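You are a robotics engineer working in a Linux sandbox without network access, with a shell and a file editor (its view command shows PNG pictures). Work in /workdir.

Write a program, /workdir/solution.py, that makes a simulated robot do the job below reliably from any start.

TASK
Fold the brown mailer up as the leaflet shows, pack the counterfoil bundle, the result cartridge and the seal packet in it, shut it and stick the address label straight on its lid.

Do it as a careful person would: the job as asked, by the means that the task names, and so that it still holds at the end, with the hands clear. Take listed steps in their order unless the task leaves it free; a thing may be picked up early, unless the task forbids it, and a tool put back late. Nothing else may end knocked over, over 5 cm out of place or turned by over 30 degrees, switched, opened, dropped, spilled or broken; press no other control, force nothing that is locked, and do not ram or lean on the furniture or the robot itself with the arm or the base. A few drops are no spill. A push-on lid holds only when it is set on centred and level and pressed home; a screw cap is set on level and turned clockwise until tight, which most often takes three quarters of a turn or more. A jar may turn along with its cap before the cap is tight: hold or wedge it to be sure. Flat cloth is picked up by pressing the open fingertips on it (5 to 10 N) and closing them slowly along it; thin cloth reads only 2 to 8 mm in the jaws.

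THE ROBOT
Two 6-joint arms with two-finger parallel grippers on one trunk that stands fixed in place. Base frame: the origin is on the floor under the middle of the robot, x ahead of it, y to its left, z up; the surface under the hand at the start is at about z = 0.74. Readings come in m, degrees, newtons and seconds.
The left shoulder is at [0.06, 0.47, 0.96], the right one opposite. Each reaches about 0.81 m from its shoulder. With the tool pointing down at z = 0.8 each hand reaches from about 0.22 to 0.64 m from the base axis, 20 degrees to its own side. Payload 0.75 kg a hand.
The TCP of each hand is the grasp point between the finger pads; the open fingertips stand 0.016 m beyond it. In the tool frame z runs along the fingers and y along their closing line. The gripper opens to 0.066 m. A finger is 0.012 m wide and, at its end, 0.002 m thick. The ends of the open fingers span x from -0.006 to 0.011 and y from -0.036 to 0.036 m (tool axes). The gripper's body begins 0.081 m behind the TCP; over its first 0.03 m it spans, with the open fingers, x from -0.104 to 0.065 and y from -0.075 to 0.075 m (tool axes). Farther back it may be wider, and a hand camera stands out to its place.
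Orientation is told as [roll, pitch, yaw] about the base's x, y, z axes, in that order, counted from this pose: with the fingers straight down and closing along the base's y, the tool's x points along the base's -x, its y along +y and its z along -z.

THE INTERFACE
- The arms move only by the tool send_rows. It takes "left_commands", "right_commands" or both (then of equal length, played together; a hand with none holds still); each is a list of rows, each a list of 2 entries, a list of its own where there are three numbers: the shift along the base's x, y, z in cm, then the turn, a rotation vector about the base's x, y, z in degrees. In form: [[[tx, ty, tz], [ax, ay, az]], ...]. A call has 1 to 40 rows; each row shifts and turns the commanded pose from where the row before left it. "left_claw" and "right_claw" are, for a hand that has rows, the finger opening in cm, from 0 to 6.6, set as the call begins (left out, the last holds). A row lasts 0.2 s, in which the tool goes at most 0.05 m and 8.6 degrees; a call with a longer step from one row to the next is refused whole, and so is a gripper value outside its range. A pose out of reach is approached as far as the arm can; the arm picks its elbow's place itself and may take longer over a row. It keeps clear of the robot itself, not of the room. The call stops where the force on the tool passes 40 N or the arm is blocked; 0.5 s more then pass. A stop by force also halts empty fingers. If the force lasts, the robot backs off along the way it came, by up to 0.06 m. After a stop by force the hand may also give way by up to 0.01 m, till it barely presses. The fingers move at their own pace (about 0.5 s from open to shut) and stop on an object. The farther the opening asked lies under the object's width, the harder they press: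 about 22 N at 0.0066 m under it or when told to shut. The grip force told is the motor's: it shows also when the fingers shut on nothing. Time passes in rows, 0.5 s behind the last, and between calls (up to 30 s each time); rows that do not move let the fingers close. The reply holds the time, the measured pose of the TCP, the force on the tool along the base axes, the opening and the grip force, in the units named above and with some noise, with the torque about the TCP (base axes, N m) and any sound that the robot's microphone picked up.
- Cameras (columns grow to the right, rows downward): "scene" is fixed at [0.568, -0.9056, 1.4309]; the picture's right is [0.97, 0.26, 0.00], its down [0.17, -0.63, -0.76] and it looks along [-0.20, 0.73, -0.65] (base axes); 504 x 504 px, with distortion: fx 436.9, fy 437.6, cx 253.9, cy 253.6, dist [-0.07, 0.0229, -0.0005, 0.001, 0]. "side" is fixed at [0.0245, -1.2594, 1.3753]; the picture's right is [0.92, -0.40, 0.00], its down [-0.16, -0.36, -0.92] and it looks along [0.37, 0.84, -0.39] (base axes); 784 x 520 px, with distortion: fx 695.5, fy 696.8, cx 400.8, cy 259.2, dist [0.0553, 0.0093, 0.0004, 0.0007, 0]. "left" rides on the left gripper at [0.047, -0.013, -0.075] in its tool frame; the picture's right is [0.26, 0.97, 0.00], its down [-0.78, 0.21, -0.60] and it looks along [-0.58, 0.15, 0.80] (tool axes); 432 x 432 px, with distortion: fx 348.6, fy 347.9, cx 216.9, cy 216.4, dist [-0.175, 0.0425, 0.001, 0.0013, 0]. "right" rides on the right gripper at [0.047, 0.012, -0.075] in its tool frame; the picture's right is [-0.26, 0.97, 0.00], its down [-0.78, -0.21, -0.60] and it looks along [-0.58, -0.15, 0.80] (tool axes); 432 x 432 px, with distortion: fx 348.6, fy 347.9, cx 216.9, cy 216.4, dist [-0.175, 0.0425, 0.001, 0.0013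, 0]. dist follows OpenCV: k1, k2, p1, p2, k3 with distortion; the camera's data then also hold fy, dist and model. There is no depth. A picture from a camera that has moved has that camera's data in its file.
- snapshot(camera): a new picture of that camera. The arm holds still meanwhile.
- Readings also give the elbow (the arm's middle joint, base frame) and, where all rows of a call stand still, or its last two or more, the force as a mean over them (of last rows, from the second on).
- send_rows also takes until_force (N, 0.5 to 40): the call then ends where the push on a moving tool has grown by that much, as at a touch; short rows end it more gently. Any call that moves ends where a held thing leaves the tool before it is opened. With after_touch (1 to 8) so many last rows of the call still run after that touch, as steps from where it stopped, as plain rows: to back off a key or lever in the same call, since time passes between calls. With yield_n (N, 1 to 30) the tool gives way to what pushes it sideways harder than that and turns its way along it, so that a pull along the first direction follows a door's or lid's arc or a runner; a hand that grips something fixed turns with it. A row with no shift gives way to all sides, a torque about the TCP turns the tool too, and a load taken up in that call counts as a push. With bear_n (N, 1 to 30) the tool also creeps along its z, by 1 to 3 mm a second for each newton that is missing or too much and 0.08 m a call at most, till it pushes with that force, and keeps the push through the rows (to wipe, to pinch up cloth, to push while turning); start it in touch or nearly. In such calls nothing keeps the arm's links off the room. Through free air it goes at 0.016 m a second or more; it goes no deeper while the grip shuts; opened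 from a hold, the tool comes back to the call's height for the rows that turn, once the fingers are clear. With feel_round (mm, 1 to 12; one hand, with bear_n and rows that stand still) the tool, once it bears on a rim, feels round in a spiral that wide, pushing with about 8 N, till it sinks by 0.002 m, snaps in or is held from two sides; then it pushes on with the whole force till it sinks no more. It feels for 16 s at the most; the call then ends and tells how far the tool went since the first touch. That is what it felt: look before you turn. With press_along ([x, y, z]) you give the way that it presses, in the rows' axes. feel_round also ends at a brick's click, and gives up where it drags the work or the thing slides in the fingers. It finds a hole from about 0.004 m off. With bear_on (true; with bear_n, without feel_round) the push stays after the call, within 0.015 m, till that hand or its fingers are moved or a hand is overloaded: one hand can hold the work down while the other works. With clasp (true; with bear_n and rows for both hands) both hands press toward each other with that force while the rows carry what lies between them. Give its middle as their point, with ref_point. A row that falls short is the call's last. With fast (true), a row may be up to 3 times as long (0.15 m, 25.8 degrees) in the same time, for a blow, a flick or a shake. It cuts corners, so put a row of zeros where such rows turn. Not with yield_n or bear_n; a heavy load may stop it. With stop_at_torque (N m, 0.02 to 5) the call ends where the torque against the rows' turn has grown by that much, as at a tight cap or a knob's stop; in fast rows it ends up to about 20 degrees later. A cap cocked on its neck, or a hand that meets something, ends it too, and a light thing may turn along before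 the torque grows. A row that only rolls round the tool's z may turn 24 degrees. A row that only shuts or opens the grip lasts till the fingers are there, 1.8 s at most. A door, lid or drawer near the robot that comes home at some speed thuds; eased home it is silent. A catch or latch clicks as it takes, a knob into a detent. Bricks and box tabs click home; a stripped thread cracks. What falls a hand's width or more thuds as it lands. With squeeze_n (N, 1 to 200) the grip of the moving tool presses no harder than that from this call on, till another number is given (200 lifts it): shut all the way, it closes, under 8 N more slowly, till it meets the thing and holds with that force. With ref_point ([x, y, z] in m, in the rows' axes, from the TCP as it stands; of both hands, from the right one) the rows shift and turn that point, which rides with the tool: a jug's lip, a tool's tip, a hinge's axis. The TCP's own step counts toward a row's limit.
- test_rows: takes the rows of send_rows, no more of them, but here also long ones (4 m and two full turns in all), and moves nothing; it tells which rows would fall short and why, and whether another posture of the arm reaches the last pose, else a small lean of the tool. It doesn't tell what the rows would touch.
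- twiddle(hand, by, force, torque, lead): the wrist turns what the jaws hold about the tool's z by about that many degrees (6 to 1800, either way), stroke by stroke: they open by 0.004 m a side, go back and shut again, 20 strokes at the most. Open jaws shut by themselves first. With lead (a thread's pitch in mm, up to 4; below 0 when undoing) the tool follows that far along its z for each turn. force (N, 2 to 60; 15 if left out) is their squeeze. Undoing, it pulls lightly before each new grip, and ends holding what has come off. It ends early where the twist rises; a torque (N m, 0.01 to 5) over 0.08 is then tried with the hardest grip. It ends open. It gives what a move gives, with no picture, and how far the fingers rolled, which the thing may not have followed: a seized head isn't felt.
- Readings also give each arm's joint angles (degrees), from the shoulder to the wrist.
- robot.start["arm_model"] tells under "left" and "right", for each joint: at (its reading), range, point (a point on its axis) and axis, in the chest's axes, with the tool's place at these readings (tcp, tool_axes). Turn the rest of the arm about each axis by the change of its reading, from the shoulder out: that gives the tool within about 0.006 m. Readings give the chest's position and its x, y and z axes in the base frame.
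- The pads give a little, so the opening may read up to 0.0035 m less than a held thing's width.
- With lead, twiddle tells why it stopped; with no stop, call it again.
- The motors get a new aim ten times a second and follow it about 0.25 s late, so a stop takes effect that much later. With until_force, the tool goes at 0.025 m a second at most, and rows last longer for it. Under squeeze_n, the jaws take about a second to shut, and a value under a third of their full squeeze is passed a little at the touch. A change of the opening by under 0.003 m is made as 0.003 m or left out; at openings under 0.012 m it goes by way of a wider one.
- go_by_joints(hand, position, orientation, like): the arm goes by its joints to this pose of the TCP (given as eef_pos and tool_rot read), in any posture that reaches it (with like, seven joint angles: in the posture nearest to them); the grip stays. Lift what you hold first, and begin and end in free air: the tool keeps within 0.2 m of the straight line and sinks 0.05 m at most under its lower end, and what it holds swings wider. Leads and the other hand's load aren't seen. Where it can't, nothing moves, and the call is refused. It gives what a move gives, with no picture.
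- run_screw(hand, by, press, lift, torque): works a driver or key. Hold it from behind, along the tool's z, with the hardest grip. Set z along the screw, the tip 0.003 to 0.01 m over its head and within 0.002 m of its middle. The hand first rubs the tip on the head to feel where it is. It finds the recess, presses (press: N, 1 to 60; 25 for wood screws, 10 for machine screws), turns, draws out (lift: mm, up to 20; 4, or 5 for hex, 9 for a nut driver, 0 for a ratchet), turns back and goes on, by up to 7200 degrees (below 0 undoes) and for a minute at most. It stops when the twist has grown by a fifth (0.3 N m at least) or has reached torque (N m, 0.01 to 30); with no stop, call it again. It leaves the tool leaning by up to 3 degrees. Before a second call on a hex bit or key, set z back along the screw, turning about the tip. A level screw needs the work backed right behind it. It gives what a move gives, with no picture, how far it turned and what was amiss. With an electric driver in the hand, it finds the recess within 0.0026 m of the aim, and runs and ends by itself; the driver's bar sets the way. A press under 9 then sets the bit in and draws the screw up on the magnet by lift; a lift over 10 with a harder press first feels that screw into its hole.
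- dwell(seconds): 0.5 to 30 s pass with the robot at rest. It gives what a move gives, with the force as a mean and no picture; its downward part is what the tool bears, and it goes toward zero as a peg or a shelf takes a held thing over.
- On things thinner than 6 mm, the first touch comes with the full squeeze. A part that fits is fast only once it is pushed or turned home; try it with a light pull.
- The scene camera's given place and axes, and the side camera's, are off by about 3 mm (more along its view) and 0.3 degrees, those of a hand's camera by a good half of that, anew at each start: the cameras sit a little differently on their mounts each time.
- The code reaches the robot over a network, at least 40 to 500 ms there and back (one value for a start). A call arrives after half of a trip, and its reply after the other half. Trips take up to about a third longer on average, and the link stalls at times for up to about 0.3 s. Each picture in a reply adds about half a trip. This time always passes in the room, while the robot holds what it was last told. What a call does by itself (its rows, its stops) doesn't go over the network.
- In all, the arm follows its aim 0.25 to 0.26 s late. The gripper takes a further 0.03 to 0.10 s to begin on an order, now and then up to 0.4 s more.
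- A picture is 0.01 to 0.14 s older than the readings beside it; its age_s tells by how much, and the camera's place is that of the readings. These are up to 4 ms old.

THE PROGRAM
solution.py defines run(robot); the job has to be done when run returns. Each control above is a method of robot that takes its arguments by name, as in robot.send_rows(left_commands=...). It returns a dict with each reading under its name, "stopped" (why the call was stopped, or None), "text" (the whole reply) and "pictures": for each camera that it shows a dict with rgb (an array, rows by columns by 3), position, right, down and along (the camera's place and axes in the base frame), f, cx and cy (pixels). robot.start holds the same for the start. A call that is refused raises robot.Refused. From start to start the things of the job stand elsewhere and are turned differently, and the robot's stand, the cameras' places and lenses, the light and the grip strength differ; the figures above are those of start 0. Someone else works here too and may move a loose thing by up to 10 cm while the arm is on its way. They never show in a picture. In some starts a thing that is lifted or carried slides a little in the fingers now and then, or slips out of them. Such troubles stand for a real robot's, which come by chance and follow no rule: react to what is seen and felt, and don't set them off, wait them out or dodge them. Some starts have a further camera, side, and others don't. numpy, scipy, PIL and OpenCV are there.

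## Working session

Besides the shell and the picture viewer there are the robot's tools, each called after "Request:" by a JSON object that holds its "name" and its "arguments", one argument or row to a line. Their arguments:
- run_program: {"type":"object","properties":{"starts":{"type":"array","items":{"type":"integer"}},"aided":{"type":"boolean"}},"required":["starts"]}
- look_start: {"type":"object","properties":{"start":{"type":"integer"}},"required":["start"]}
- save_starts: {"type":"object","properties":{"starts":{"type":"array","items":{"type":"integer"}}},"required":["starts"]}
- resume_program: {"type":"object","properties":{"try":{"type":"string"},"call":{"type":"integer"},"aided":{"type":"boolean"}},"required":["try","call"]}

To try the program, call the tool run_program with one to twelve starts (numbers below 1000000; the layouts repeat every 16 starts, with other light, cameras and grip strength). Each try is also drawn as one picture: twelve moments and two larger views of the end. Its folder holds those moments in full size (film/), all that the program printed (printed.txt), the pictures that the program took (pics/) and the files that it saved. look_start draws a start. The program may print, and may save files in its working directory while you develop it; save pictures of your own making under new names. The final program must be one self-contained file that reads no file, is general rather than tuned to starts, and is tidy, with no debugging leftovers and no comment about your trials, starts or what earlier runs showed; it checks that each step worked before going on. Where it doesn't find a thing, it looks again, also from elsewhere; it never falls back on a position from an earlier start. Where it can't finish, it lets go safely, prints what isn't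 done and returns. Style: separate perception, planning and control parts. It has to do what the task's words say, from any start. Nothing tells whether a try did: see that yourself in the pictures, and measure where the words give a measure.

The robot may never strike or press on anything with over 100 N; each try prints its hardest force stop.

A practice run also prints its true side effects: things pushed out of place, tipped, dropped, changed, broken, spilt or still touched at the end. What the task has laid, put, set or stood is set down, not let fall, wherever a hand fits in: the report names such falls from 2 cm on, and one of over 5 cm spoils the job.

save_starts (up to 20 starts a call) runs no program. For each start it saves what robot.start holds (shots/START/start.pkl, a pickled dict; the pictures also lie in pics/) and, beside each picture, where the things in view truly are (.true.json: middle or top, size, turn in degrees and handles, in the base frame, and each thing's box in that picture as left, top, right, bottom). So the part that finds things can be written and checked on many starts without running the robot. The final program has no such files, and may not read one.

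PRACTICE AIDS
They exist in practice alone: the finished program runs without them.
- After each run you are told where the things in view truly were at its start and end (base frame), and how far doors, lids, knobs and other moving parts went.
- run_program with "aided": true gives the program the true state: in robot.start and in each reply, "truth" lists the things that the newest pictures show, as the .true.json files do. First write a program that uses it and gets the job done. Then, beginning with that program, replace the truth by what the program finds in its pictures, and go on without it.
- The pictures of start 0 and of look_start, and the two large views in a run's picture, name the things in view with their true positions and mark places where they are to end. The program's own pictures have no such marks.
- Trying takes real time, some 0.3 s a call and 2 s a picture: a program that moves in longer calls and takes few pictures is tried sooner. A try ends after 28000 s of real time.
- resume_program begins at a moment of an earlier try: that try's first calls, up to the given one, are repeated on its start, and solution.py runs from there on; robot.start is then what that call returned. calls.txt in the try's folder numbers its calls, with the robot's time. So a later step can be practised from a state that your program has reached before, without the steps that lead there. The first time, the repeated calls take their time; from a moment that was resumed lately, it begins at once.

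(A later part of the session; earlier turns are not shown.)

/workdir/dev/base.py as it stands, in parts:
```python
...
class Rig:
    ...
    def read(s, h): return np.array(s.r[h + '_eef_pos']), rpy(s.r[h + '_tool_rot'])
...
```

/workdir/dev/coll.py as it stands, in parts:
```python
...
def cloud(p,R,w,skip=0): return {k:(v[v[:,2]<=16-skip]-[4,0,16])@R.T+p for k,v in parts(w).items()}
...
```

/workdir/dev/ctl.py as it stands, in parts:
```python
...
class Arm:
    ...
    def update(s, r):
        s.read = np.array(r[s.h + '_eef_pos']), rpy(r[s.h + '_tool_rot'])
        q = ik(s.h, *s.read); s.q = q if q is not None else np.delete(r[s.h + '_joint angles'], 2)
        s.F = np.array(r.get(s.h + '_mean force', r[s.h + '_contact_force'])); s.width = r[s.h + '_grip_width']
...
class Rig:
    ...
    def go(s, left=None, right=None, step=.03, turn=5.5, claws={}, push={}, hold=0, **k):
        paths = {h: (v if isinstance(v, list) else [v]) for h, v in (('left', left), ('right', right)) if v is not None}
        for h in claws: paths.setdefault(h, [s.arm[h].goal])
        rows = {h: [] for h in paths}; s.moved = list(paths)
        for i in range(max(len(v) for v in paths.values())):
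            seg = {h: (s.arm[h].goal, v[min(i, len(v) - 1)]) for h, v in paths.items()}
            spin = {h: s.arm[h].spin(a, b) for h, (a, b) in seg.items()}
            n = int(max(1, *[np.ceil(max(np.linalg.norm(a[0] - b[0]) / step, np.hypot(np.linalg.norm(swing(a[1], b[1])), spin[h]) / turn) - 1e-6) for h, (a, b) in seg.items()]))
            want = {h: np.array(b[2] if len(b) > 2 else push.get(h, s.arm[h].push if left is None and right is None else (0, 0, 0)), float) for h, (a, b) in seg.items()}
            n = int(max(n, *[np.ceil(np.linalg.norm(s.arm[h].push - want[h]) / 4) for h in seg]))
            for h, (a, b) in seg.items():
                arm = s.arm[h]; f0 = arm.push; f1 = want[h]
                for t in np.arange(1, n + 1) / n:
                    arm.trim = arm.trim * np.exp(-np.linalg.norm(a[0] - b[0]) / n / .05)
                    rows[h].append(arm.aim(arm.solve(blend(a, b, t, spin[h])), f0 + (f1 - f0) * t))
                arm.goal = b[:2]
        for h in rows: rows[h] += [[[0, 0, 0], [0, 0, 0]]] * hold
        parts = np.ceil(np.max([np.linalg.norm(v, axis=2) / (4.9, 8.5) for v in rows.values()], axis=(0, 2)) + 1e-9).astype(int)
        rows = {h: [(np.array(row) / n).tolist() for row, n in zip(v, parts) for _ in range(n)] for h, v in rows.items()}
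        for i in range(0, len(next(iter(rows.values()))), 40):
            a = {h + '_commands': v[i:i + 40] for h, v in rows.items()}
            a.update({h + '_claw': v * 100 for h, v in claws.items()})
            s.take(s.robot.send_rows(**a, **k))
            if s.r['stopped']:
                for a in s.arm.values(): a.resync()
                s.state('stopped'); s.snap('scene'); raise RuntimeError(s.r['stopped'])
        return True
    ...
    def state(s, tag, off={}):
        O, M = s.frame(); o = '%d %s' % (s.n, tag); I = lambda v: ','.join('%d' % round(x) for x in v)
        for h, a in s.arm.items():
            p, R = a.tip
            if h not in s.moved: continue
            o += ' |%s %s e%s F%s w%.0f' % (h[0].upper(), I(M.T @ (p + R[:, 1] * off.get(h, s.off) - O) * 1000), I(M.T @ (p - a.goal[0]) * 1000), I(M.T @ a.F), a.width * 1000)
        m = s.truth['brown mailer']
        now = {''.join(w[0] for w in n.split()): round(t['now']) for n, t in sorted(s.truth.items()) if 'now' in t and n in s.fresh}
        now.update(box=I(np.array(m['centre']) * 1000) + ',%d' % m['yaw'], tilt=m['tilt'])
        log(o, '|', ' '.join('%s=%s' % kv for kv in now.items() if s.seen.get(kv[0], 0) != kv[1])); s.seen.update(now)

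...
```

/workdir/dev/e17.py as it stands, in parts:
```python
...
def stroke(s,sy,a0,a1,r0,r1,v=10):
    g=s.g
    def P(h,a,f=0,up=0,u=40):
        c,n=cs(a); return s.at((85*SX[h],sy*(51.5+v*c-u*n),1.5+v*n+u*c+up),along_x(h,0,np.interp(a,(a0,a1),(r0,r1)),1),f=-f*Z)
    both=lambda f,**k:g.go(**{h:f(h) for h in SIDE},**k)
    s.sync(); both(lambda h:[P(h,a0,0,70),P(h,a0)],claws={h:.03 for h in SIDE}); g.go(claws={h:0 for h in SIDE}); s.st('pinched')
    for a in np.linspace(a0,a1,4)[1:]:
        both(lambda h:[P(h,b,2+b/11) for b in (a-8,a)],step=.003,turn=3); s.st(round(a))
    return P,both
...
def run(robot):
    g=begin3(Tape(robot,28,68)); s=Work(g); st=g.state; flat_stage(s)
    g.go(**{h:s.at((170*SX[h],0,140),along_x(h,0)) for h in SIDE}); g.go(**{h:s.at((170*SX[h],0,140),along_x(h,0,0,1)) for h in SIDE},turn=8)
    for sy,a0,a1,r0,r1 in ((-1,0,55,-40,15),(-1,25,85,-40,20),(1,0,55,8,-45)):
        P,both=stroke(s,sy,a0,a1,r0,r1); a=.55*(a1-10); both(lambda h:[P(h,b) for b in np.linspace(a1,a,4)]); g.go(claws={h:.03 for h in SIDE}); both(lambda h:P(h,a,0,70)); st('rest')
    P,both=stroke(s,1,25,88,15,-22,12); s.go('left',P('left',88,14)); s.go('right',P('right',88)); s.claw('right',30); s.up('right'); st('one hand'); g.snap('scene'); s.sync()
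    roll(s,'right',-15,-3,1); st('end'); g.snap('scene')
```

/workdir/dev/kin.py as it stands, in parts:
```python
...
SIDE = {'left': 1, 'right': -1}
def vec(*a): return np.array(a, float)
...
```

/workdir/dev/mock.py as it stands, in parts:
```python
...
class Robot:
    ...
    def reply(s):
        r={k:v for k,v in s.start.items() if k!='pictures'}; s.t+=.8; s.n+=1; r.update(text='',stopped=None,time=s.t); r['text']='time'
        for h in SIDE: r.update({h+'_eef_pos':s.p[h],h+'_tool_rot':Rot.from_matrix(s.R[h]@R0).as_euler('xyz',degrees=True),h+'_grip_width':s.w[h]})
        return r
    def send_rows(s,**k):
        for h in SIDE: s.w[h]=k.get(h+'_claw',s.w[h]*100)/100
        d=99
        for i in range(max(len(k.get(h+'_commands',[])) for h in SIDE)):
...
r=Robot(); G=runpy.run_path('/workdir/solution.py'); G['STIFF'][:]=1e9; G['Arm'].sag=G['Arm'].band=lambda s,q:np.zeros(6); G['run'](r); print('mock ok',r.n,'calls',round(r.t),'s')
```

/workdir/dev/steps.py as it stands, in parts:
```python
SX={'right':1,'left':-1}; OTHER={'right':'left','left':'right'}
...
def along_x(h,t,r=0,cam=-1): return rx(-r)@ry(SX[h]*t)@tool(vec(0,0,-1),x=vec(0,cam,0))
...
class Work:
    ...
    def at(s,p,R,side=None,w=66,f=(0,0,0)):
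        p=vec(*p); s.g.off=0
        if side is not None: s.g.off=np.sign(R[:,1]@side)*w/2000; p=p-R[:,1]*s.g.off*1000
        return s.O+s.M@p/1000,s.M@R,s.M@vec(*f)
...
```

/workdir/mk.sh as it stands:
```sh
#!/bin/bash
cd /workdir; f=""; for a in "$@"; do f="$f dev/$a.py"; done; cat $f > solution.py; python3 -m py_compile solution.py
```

```bash
cd /workdir; ./lg
```

```text
   !! 71 ["left hand out of reach, approached as far as the arm can: row 10 (row 10: the arm would meet the robot's body; short by 0.016 m and 0.0 degrees)", "right hand out of reach, approached as far as the arm can: row 10 (row 10: the arm would meet the robot's body; short by 0.011 m and 0.0 degrees)"]
72 pinched |L -85,-62,79 e0,-1,37 F1,0,3 w0 |R 87,-63,74 e2,-1,32 F0,0,2 w0 | row=25 box=393,0,742,-89
73 18 |L -87,-51,78 e-2,-3,35 F-5,-3,1 w0 |R 90,-52,71 e5,-3,28 F4,-3,2 w0 | 
74 37 |L -89,-40,72 e-4,-4,33 F-6,-4,1 w0 |R 90,-38,65 e5,-2,26 F4,-4,1 w0 | 
75 55 |L -90,-28,63 e-5,-3,30 F-6,-5,0 w0 |R 92,-27,57 e7,-2,25 F5,-5,1 w0 | 
78 rest |L -85,-46,151 e0,-2,39 F1,1,-2 w30 |R 85,-45,146 e0,-1,34 F0,0,-4 w30 | 
80 pinched |L -85,-45,79 e0,-1,37 F1,0,2 w0 |R 86,-44,76 e1,0,34 F0,0,2 w0 | 
81 45 |L -90,-33,68 e-5,-3,31 F-5,-3,1 w0 |R 92,-33,63 e7,-3,26 F4,-4,1 w0 | 
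82 65 |L -91,-25,56 e-6,-5,29 F-4,-4,1 w0 |R 93,-24,51 e8,-4,24 F5,-4,1 w0 | 
83 85 |L -91,-17,43 e-6,-5,28 F-6,-6,1 w0 |R 93,-15,36 e8,-3,21 F4,-6,1 w0 | 
86 rest |L -86,-35,146 e-1,-3,38 F1,0,-3 w30 |R 87,-34,143 e2,-2,34 F-1,0,-4 w30 | 
88 pinched |L -87,61,80 e-2,-1,38 F1,1,2 w0 |R 88,61,72 e3,-1,31 F3,-4,1 w0 | 
89 18 |L -87,46,77 e-2,-3,34 F7,7,-2 w0 |R 88,47,72 e3,-2,29 F-7,7,-2 w0 | 
90 37 |L -88,31,71 e-3,-4,31 F6,4,-4 w0 |R 90,32,65 e5,-3,26 F-5,4,-3 w0 | 
91 55 |L -90,19,61 e-5,-6,29 F1,0,2 w0 |R 94,20,55 e9,-4,22 F0,0,1 w0 | 
94 rest |L -86,42,152 e-1,-2,40 F2,0,-5 w30 |R 87,45,144 e2,1,32 F0,0,-3 w30 | 
96 pinched |L -87,45,80 e-2,0,37 F1,1,2 w0 |R 89,44,72 e4,-1,29 F4,-5,1 w0 | 
97 46 |L -88,28,69 e-3,-3,31 F8,8,-3 w0 |R 90,28,65 e5,-3,27 F-8,8,-2 w0 | 
98 67 |L -89,13,57 e-4,-6,29 F7,6,-3 w0 |R 91,14,52 e6,-5,24 F-6,5,-3 w0 | 
99 88 |L -92,5,40 e-7,-7,25 F6,4,-3 w0 |R 95,6,36 e10,-6,21 F-6,4,-4 w0 | 
103 one hand |R 86,11,160 e1,-1,35 F-1,1,-4 w30 | 
106 poked |R 75,-15,151 e3,0,32 F4,-3,0 w16 | 
107 knee 55 |R 46,-13,136 e2,2,33 F1,-1,2 w56 | 
108 knee 70 |R 40,-14,123 e2,1,32 F3,-3,2 w63 | 
109 knee 90 |R 39,-14,105 e4,1,32 F0,0,2 w63 | 
110 knee 105 |R 41,-14,92 e4,1,32 F4,-3,0 w59 | 
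111 knee 120 |R 47,-14,81 e4,1,32 F5,-4,1 w50 | 
112 knee 135 |R 54,-14,73 e3,1,32 F4,-4,0 w40 | 
113 knee 147 |R 61,-15,68 e2,0,33 F5,-3,1 w32 | 
114 knee 158 |R 67,-15,64 e3,0,32 F4,-4,2 w25 | 
115 knee 168 |R 74,-15,61 e3,0,32 F5,-5,1 w18 | 
116 shut |R 87,-14,57 e3,1,33 F5,-4,1 w0 | 
119 down |R 89,-17,47 e5,-2,25 F0,0,2 w0 | 
121 open |R 85,-13,60 e1,2,36 F0,0,-3 w20 | 
122 open |R 85,-12,61 e0,3,37 F-3,3,-3 w50 | 
123 end |R 86,-15,168 e1,0,34 F-1,1,-2 w50 | 
```

```bash
cd /workdir; python3 - <<'E'
s=open('dev/ctl.py').read()
s=s.replace("if s.r['stopped']:","if s.r['stopped'] or 'out of reach' in s.r['text']:")
open('dev/ctl.py','w').write(s)
s=open('dev/mock.py').read()
s=s.replace("        if d<8:","""        for h in SIDE:
            if h+'_commands' in k:
                P=np.vstack(list(cloud((s.p[h]+s.R[h]@vec(.004,0,.016))*1000,s.R[h],s.w[h]*1000).values())); c=np.hypot(np.maximum(P[:,0]-172,0),np.maximum(P[:,2]-815,0)).min()
                if c<30: print('near platform',s.n,h,round(c))
        if d<8:""")
open('dev/mock.py','w').write(s)
s=open('dev/e17.py').read()
s=s.replace("(r0,r1)),1)","(r0,r1)),sy)").replace("; g.go(**{h:s.at((170*SX[h],0,140),along_x(h,0,0,1)) for h in SIDE},turn=8)\n","\n").replace("        P,both=stroke(s,sy,a0","        if sy>0: g.go(**{h:[s.at((130*SX[h],0,140),along_x(h,0,0,c)) for c in (-1,1)] for h in SIDE},turn=8)\n        P,both=stroke(s,sy,a0").replace("(-1,0,55,-40,15)","(-1,0,55,-30,25)").replace("(-1,25,85,-40,20)","(-1,25,85,-35,25)")
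open('dev/e17.py','w').write(s)
E
./mk.sh kin ctl steps e17; python3 dev/mock.py | tail -5; tail -1 tmp/mock/log.txt
```

```text
near platform 90 left 27
near platform 90 right 30
mock ok 124 calls 262 s
123 end |R 85,-15,134 e0,0,0 F0,0,0 w50 | 
```

Request:
{"name": "resume_program", "arguments": {
  "try": "028_start3",
  "call": 68,
  "aided": true
}}

```text
start 3: the program ran to its end; ended at 247 s after 56 calls; force stops 0; side effects: returns box is still touched; picture: runs/035_start3/film.png
truly, at the start (base frame, m): brown mailer middle [0.337, -0.001, 0.741], turned -89.0 degrees; counterfoil bundle middle [0.413, 0.277, 0.748], turned 15.0 degrees; brown mailer inside top [0.341, -0.001, 0.743], turned -89.0 degrees; result cartridge middle [0.472, 0.382, 0.748], turned -10.0 degrees; seal packet middle [0.528, 0.241, 0.748], turned 38.0 degrees; address label middle [0.43, -0.353, 0.815], turned -99.0 degrees; brown mailer left inner wall middle [0.334, 0.191, 0.741], turned to -0.0 degrees (shut 90.0, open 0.0); brown mailer right front ear middle [0.255, -0.11, 0.741], turned to -0.0 degrees (shut 90.0, open 0.0); brown mailer front wall middle [0.253, -0.002, 0.741], turned to -0.0 degrees (shut 90.0, open 0.0); brown mailer right outer wall middle [0.338, -0.122, 0.741], turned to -0.0 degrees (shut 90.0, open 0.0); brown mailer left wall top middle [0.335, 0.156, 0.741], turned to -0.0 degrees (shut 90.0, open 0.0); brown mailer right wall top middle [0.338, -0.158, 0.741], turned to -0.0 degrees (shut 90.0, open 0.0); brown mailer right inner wall middle [0.339, -0.193, 0.741], turned to -0.0 degrees (shut 90.0, open 0.0); brown mailer right back ear middle [0.42, -0.108, 0.741], turned to 0.0 degrees (shut 90.0, open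 0.0); brown mailer left outer wall middle [0.335, 0.12, 0.741], turned to -0.0 degrees (shut 90.0, open 0.0); brown mailer left back ear middle [0.418, 0.107, 0.741], turned to 0.0 degrees (shut 90.0, open 0.0)
truly, at the end (base frame, m): brown mailer middle [0.398, 0.135, 0.742], turned -97.0 degrees; counterfoil bundle middle [0.41, 0.289, 0.748], turned 13.0 degrees; brown mailer inside top [0.402, 0.134, 0.743], turned -97.0 degrees; result cartridge middle [0.472, 0.382, 0.748], turned -10.0 degrees; seal packet middle [0.528, 0.241, 0.748], turned 38.0 degrees; address label middle [0.43, -0.353, 0.815], turned -99.0 degrees; brown mailer right front ear middle [0.329, 0.057, 0.779], turned to 88.2 degrees (shut 90.0, open 0.0); brown mailer right outer wall middle [0.383, 0.018, 0.756], turned to 27.3 degrees (shut 90.0, open 0.0); brown mailer front wall middle [0.323, 0.144, 0.764], turned to 43.6 degrees (shut 90.0, open 0.0); brown mailer right back ear middle [0.461, 0.041, 0.772], turned to 87.8 degrees (shut 90.0, open 0.0); brown mailer back wall middle [0.48, 0.125, 0.752], turned to 17.5 degrees (shut 90.0, open 0.0); brown mailer right wall top middle [0.379, -0.013, 0.773], turned to 11.5 degrees (shut 90.0, open 0.0); brown mailer right inner wall middle [0.376, -0.039, 0.797], turned to 3.9 degrees (shut 90.0, open 0.0); brown mailer left front ear middle [0.35, 0.227, 0.78], turned to 88.6 degrees (shut 90.0, open 0.0); brown mailer left back ear middle [0.482, 0.211, 0.773], turned to 87.5 degrees (shut 90.0, open 0.0); brown mailer left outer wall middle [0.412, 0.251, 0.757], turned to 27.1 degrees (shut 90.0, open 0.0)
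truly, parts that move: brown mailer left inner wall turns from 90 (shut) to 0 (open) degrees: -0 at the start, -0 to 3 on the way, 3 at the end; brown mailer right front ear turns from 90 (shut) to 0 (open) degrees: -0 at the start, -0 to 90.6 on the way, 88.2 at the end; brown mailer front wall turns from 90 (shut) to 0 (open) degrees: -0 at the start, -0 to 65.5 on the way, 43.6 at the end; brown mailer right outer wall turns from 90 (shut) to 0 (open) degrees: -0 at the start, -0 to 55.8 on the way, 27.3 at the end; brown mailer left wall top turns from 90 (shut) to 0 (open) degrees: -0 at the start, -0 to 10.6 on the way, 10.6 at the end; brown mailer right wall top turns from 90 (shut) to 0 (open) degrees: -0 at the start, -0 to 24.2 on the way, 11.5 at the end; brown mailer right inner wall turns from 90 (shut) to 0 (open) degrees: -0 at the start, -0 to 12.5 on the way, 3.9 at the end; brown mailer right back ear turns from 90 (shut) to 0 (open) degrees: 0 at the start, 0 to 90.5 on the way, 87.8 at the end
```

```bash
cd /workdir; ./lg
```

```text
71 pinched |L -86,-62,41 e0,-2,0 F-1,0,2 w2 |R 83,-62,42 e-1,-1,0 F-1,0,3 w2 | lfe=91 row=25 box=392,-1,742,-89
72 18 |L -85,-50,43 e1,-2,1 F-4,-4,6 w2 |R 84,-48,42 e0,-1,-1 F3,-2,4 w2 | fw=18 rfe=90 box=392,-1,741,-89
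73 37 |L -84,-37,41 e2,-3,2 F-6,-5,10 w2 |R 85,-36,37 e1,-1,-3 F3,-3,6 w2 | fw=36
74 55 |L -83,-25,35 e3,-2,3 F-4,-6,13 w2 |R 85,-26,28 e1,-2,-4 F5,-6,7 w2 | lfe=90 rfe=91
77 rest |L -85,-47,112 e1,-3,0 F2,0,-4 w30 |R 84,-45,112 e0,-2,0 F-1,1,-4 w30 | fw=24 lfe=89 rfe=89 row=24 box=393,-1,742,-89
79 pinched |L -86,-44,41 e0,-1,-1 F1,0,5 w2 |R 84,-46,42 e0,-3,0 F-1,0,2 w2 | lfe=90 rfe=87 box=393,-2,742,-89
80 45 |L -86,-31,37 e0,-1,0 F-4,-2,9 w2 |R 84,-31,36 e0,-2,-1 F2,-2,5 w2 | fw=45 rfe=89 box=392,-2,741,-89
81 65 |L -85,-19,28 e1,-1,1 F-3,-3,10 w2 |R 85,-20,24 e1,-2,-3 F2,-3,6 w2 | fw=66
82 85 |L -85,-11,14 e1,0,-1 F-2,-4,10 w2 |R 87,-14,8 e3,-2,-7 F3,-5,6 w2 | lfe=88
85 rest |L -86,-32,107 e0,-2,-1 F1,0,-4 w30 |R 83,-30,109 e-1,0,0 F0,0,-4 w30 | fw=45 lfe=89 box=390,-2,742,-89
88 pinched |L -83,62,42 e2,1,0 F1,1,2 w2 |R 87,59,39 e2,-2,-3 F2,-3,2 w2 | lbe=89 rbe=90
89 18 |L -85,49,43 e0,-1,0 F8,7,0 w2 |R 85,48,41 e0,-3,-1 F-8,6,-2 w2 | box=388,-2,741,-89
90 37 |L -85,38,40 e0,0,0 F5,5,0 w2 |R 84,35,39 e-1,-3,0 F-5,4,0 w2 | 
91 55 |L -85,28,33 e0,1,0 F2,1,11 w2 |R 82,23,33 e-3,-4,0 F0,0,11 w2 | lbe=90 box=387,-2,741,-89
94 rest |L -87,39,113 e-1,-3,1 F1,1,-4 w30 |R 84,42,111 e0,0,-1 F-2,1,-4 w30 | lbe=88 rbe=88 box=392,-3,759,-89 tilt=20
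96 pinched |L -86,44,40 e-1,0,-3 F-3,-2,2 w0 |R 86,44,40 e1,-1,-3 F-1,2,1 w0 | box=393,-3,759,-89
97 46 |L -89,27,30 e-4,-3,-8 F7,8,-4 w0 |R 89,27,31 e4,-3,-7 F-7,7,-3 w0 | 
98 67 |L -90,16,18 e-5,-5,-10 F6,6,-4 w0 |R 90,14,18 e5,-6,-10 F-6,5,-3 w0 | lfe=88 box=391,-3,755,-89 tilt=15
99 88 |L -92,14,6 e-7,-1,-8 F5,4,0 w0 |R 92,11,7 e7,-4,-8 F-4,3,0 w0 | lfe=86 low=21 row=15 box=389,-3,741,-89 tilt=0
103 one hand |R 85,15,127 e0,0,2 F-3,2,-2 w30 | bw=20 fw=46 row=18
106 poked |R 138,-11,119 e2,0,-1 F4,-4,1 w16 | bw=18 fw=44 lfe=90 low=20 rfe=88 riw=8 row=56 rwt=19 box=388,61,742,-91
107 knee 55 |R 154,-6,101 e1,0,-1 F3,-3,1 w56 | bw=17 lfe=89 riw=7 row=50 rwt=17 box=396,103,742,-96
108 knee 70 |R 159,-4,91 e0,1,1 F3,-2,2 w64 | low=22 row=47 rwt=16 box=399,116,742,-97
109 knee 90 |R 164,-5,71 e3,0,-2 F1,-1,2 w64 | low=24 riw=6 row=45 box=399,121,742,-97
110 knee 105 |R 167,0,60 e2,1,0 F5,-3,1 w59 | low=25 row=44 box=399,123,742,-98
111 knee 120 |R 174,1,49 e2,1,-1 F4,-2,3 w50 | row=43 rwt=15 box=399,124,742,-98
112 knee 135 |R 182,2,40 e2,1,-1 F5,-2,2 w40 | row=42
113 knee 147 |R 188,3,35 e1,1,-1 F5,-3,1 w32 | low=26 row=41 rwt=14
114 knee 158 |R 195,4,31 e1,1,-1 F5,-3,2 w25 | riw=5
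115 knee 168 |R 204,6,28 e2,1,-1 F5,-3,1 w18 | row=38 box=399,126,742,-98
116 shut |R 217,9,23 e2,1,-1 F6,-3,1 w0 | riw=4 row=32 rwt=12 box=398,127,742,-98
119 down |R 225,5,14 e4,0,-8 F1,1,3 w0 | low=27 riw=5 row=27 rwt=14 box=398,132,742,-97
121 open |R 224,8,28 e0,4,4 F-1,2,-2 w20 | bw=18 riw=12 row=22 rwt=24 box=398,135,742,-97
122 open |R 223,9,30 e0,4,6 F-2,2,-2 w50 | riw=8 row=39 rwt=18
123 end |R 224,3,134 e1,-2,0 F-1,1,-3 w50 | riw=4 row=27 rwt=12
```

```bash
cd /workdir; python3 - <<'E'
s=open('dev/ctl.py').read()
s=s.replace("        now.update(box=","""        for n in s.fresh:
            k = n.split()[1][0] + 'w' if n.endswith(' ear') else 0
            if k and k not in now and s.truth[n]['now'] > 60:
                p = M.T @ (np.array(s.truth[n]['centre']) - O) * 1000; now[k] = round(np.degrees(np.arctan2(p[2] - 1.5, abs(p[1]) - 51.5) - np.arctan2(23, 31.5)))
        now.update(box=""")
open('dev/ctl.py','w').write(s)
s=open('dev/e17.py').read()
s=s.replace(",(1,0,55,8,-45)):","):").replace("        if sy>0: g.go(**{h:[s.at((130*SX[h],0,140),along_x(h,0,0,c)) for c in (-1,1)] for h in SIDE},turn=8)\n","")
s=s.replace("    P,both=stroke(s,1,25,88,15,-22,12); s.go('left',P('left',88,14))","    g.go(**{h:[s.at((130*SX[h],0,140),along_x(h,0,0,c)) for c in (-1,1)] for h in SIDE},turn=8)\n    P,both=stroke(s,1,0,90,10,-22,13); s.go('left',P('left',90,16))")
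s=s.replace("np.interp(a,(a0,a1),(r0,r1))","np.interp(a,(a0,a1 if sy<0 else 35),(r0,r1))").replace("np.linspace(a0,a1,4)[1:]","np.linspace(a0,a1,4 if sy<0 else 6)[1:]").replace("2+b/11","2+b/(11 if sy<0 else 8)")
open('dev/e17.py','w').write(s)
E
./mk.sh kin ctl steps e17; python3 dev/mock.py | tail -5; tail -1 tmp/mock/log.txt
```

```text
mock ok 118 calls 251 s
117 end |R 85,-15,134 e0,0,0 F0,0,0 w50 | 
```

Request:
{"name": "resume_program", "arguments": {
  "try": "028_start3",
  "call": 68,
  "aided": true
}}

```text
start 3: the program ran to its end; ended at 219 s after 34 calls; force stops 0; side effects: returns box is still touched; returns box left back ear is still touched; returns box right inner is still touched; picture: runs/036_start3/film.png
truly, at the start (base frame, m): brown mailer middle [0.337, -0.001, 0.741], turned -89.0 degrees; counterfoil bundle middle [0.413, 0.277, 0.748], turned 15.0 degrees; brown mailer inside top [0.341, -0.001, 0.743], turned -89.0 degrees; result cartridge middle [0.472, 0.382, 0.748], turned -10.0 degrees; seal packet middle [0.528, 0.241, 0.748], turned 38.0 degrees; address label middle [0.43, -0.353, 0.815], turned -99.0 degrees; brown mailer left inner wall middle [0.334, 0.191, 0.741], turned to -0.0 degrees (shut 90.0, open 0.0); brown mailer right front ear middle [0.255, -0.11, 0.741], turned to -0.0 degrees (shut 90.0, open 0.0); brown mailer front wall middle [0.253, -0.002, 0.741], turned to -0.0 degrees (shut 90.0, open 0.0); brown mailer right outer wall middle [0.338, -0.122, 0.741], turned to -0.0 degrees (shut 90.0, open 0.0); brown mailer left wall top middle [0.335, 0.156, 0.741], turned to -0.0 degrees (shut 90.0, open 0.0); brown mailer right wall top middle [0.338, -0.158, 0.741], turned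 to -0.0 degrees (shut 90.0, open 0.0); brown mailer right inner wall middle [0.339, -0.193, 0.741], turned to -0.0 degrees (shut 90.0, open 0.0); brown mailer right back ear middle [0.42, -0.108, 0.741], turned to 0.0 degrees (shut 90.0, open 0.0); brown mailer left outer wall middle [0.335, 0.12, 0.741], turned to -0.0 degrees (shut 90.0, open 0.0); brown mailer left back ear middle [0.418, 0.107, 0.741], turned to 0.0 degrees (shut 90.0, open 0.0)
truly, at the end (base frame, m): brown mailer middle [0.411, 0.021, 0.749], turned -76.0 degrees; counterfoil bundle middle [0.409, 0.283, 0.748], turned 18.0 degrees; brown mailer inside top [0.415, 0.022, 0.75], turned -76.0 degrees; result cartridge middle [0.472, 0.382, 0.748], turned -10.0 degrees; seal packet middle [0.528, 0.241, 0.748], turned 38.0 degrees; address label middle [0.43, -0.353, 0.815], turned -99.0 degrees; brown mailer left back ear middle [0.417, 0.111, 0.772], turned to 93.6 degrees (shut 90.0, open 0.0); brown mailer left outer wall middle [0.383, 0.138, 0.749], turned to 18.7 degrees (shut 90.0, open 0.0); brown mailer right inner wall middle [0.441, -0.101, 0.846], turned to 15.6 degrees (shut 90.0, open 0.0); brown mailer left front ear middle [0.334, 0.093, 0.78], turned to 88.9 degrees (shut 90.0, open 0.0); brown mailer left wall top middle [0.374, 0.171, 0.759], turned to 10.5 degrees (shut 90.0, open 0.0); brown mailer right wall top middle [0.441, -0.103, 0.811], turned to 25.9 degrees (shut 90.0, open 0.0); brown mailer back wall middle [0.459, 0.036, 0.781], turned to 92.7 degrees (shut 90.0, open 0.0); brown mailer right lid wing middle [0.477, -0.056, 0.871], turned to 0.1 degrees (shut 90.0, open 0.0); brown mailer left inner wall middle [0.367, 0.202, 0.775], turned to 3.0 degrees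 (shut 90.0, open 0.0); brown mailer right outer wall middle [0.437, -0.083, 0.782], turned to 47.9 degrees (shut 90.0, open 0.0)
truly, parts that move: brown mailer left inner wall turns from 90 (shut) to 0 (open) degrees: -0 at the start, -0 to 3 on the way, 3 at the end; brown mailer right front ear turns from 90 (shut) to 0 (open) degrees: -0 at the start, -0 to 90.8 on the way, 88.7 at the end; brown mailer front wall turns from 90 (shut) to 0 (open) degrees: -0 at the start, -0 to 65.6 on the way, 44.2 at the end; brown mailer right outer wall turns from 90 (shut) to 0 (open) degrees: -0 at the start, -0 to 48.3 on the way, 47.9 at the end; brown mailer left wall top turns from 90 (shut) to 0 (open) degrees: -0 at the start, -0 to 10.6 on the way, 10.5 at the end; brown mailer right wall top turns from 90 (shut) to 0 (open) degrees: -0 at the start, -0 to 25.9 on the way, 25.9 at the end; brown mailer right inner wall turns from 90 (shut) to 0 (open) degrees: -0 at the start, -0 to 15.6 on the way, 15.6 at the end; brown mailer right back ear turns from 90 (shut) to 0 (open) degrees: 0 at the start, 0 to 91.5 on the way, 88.3 at the end
```

```bash
cd /workdir; ./lg | tail -n +11
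```

```text
88 pinched |L -84,65,42 e1,1,0 F0,0,2 w2 |R 86,63,40 e1,-2,-2 F-2,1,4 w2 | lbe=89 rbe=90
89 18 |L -85,53,43 e0,0,0 F7,7,0 w2 |R 85,51,43 e0,-2,-1 F-7,7,0 w2 | bw=16 lbe=88 rbe=89 box=388,-3,741,-89
90 36 |L -86,43,42 e-1,2,0 F5,5,1 w2 |R 84,40,42 e-1,-1,1 F-6,5,2 w2 | bw=31 box=387,-3,741,-89
91 54 |L -86,42,42 e-1,7,6 F6,6,6 w2 |R 85,39,42 e0,4,7 F-6,6,6 w2 | lbe=87 low=23 rbe=88 fw=43 bw=32 box=382,-3,741,-89
92 72 |L -84,20,22 e1,-7,-4 F1,-3,12 w3 |R 83,17,22 e-2,-9,-4 F0,-4,13 w3 | lbe=90 rbe=92 fw=45 bw=69 box=381,-3,741,-89
93 90 |L -87,12,5 e-1,-8,-9 F3,0,11 w2 |R 83,11,6 e-1,-10,-9 F-4,0,10 w2 | lbe=88 rbe=89 bw=91 box=381,-4,741,-89
97 one hand |R 84,17,127 e0,-3,1 F-1,0,-3 w30 | bw=92 llw=1 low=20 lwt=10 fw=43 box=382,-4,741,-89
100 poked |R 132,-17,121 e49,33,1 F25,-7,12 w13 | bw=93 lbe=91 low=19 riw=16 row=48 rwt=25 fw=44 box=404,14,746,-80 tilt=3
   !! 101 ['stopped in row 3 (right hand): the arm was blocked; the commanded pose is now the measured one']
101 stopped |R 129,-18,128 e0,0,0 F0,3,-1 w56 | lbe=94 rwt=26 fw=45 box=411,21,749,-76 tilt=5
ef go(s,h,path,claw=None,**k): s.g.go(**{h:path},claws={} if claw is None else {h:claw/1000},**k)
                                    ~~~~~~^^^^^^^^^^^^^^^^^^^^^^^^^^^^^^^^^^^^^^^^^^^^^^^^^^^^^^^^^^^^
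  File "solution.py", line 138, in go
    s.state('stopped'); s.snap('scene'); raise RuntimeError(s.r['stopped'])
                                         ^^^^^^^^^^^^^^^^^^^^^^^^^^^^^^^^^^
RuntimeError: stopped in row 3 (right hand): the arm was blocked; the commanded pose is now the measured one
```

```bash
cd /workdir && ls dev runs | head -100
```

```text
# NOTES (working notes, not part of the solution)
Leaflet: 1 flat; 2 front+back walls up; 3 ears in; 4 outer side walls up; 5 inner walls rolled in (tabs click); 6 lid wings + tuck flap folded; 7 lid shut (wings+flap INSIDE); 8 label on lid, long side (75) across the lid depth, ~22 mm right of middle.
Mailer frame (truth yaw = direction of +x "right"; +y towards lid): base +-.088 x +-.0515; ears hinge x=+-.085; outer wall .088-.153; top .153-.160; inner .160-.2236;
back wall y .0515-.1165; lid .1165-.2163 (+-.077); tuck .2163-.274. card ~3mm. table z=.74
Items: bundle(pink) 85x45x16, cartridge(blue) 68x44x17, packet(green) 75x36x16; label 55x75 at z=.815 on feeder (120x118x75), overhanging to the robot side.
shots/0..15 = save_starts of all 16 layouts (all layouts now count as "shown"). start 13 has mailer yaw +43, others -120..-39. start 3, 15 are near (0.335,0,-90).
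API: snapshot reply has only pictures/truth (no readings); send_rows reply has no pictures. run_program reply prints tail of stdout -> log to file instead.
dev:
base.py
box.py
coll.py
ctl.py
e1.py
e10.py
e11.py
e12.py
e13.py
e14.py
e15.py
e16.py
e17.py
e2.py
e3.py
e4.py
e5.py
e6.py
e7.py
e8.py
e9.py
flatfit.py
kin.py
mock.py
steps.py
view.py

runs:
002_start0
003_start0
004_start0
005_start3
006_start3
007_start3
008_start15
008_start3
009_start3
010_start3
011_start3
012_start3
013_start3
014_start3
015_start3
016_start3
017_start3
018_start3
019_start3
020_start3
021_start3
022_start3
023_start3
024_start3
025_start3
026_start3
027_start3
028_start3
029_start3
030_start3
031_start3
032_start3
033_start3
034_start3
035_start3
036_start3
```

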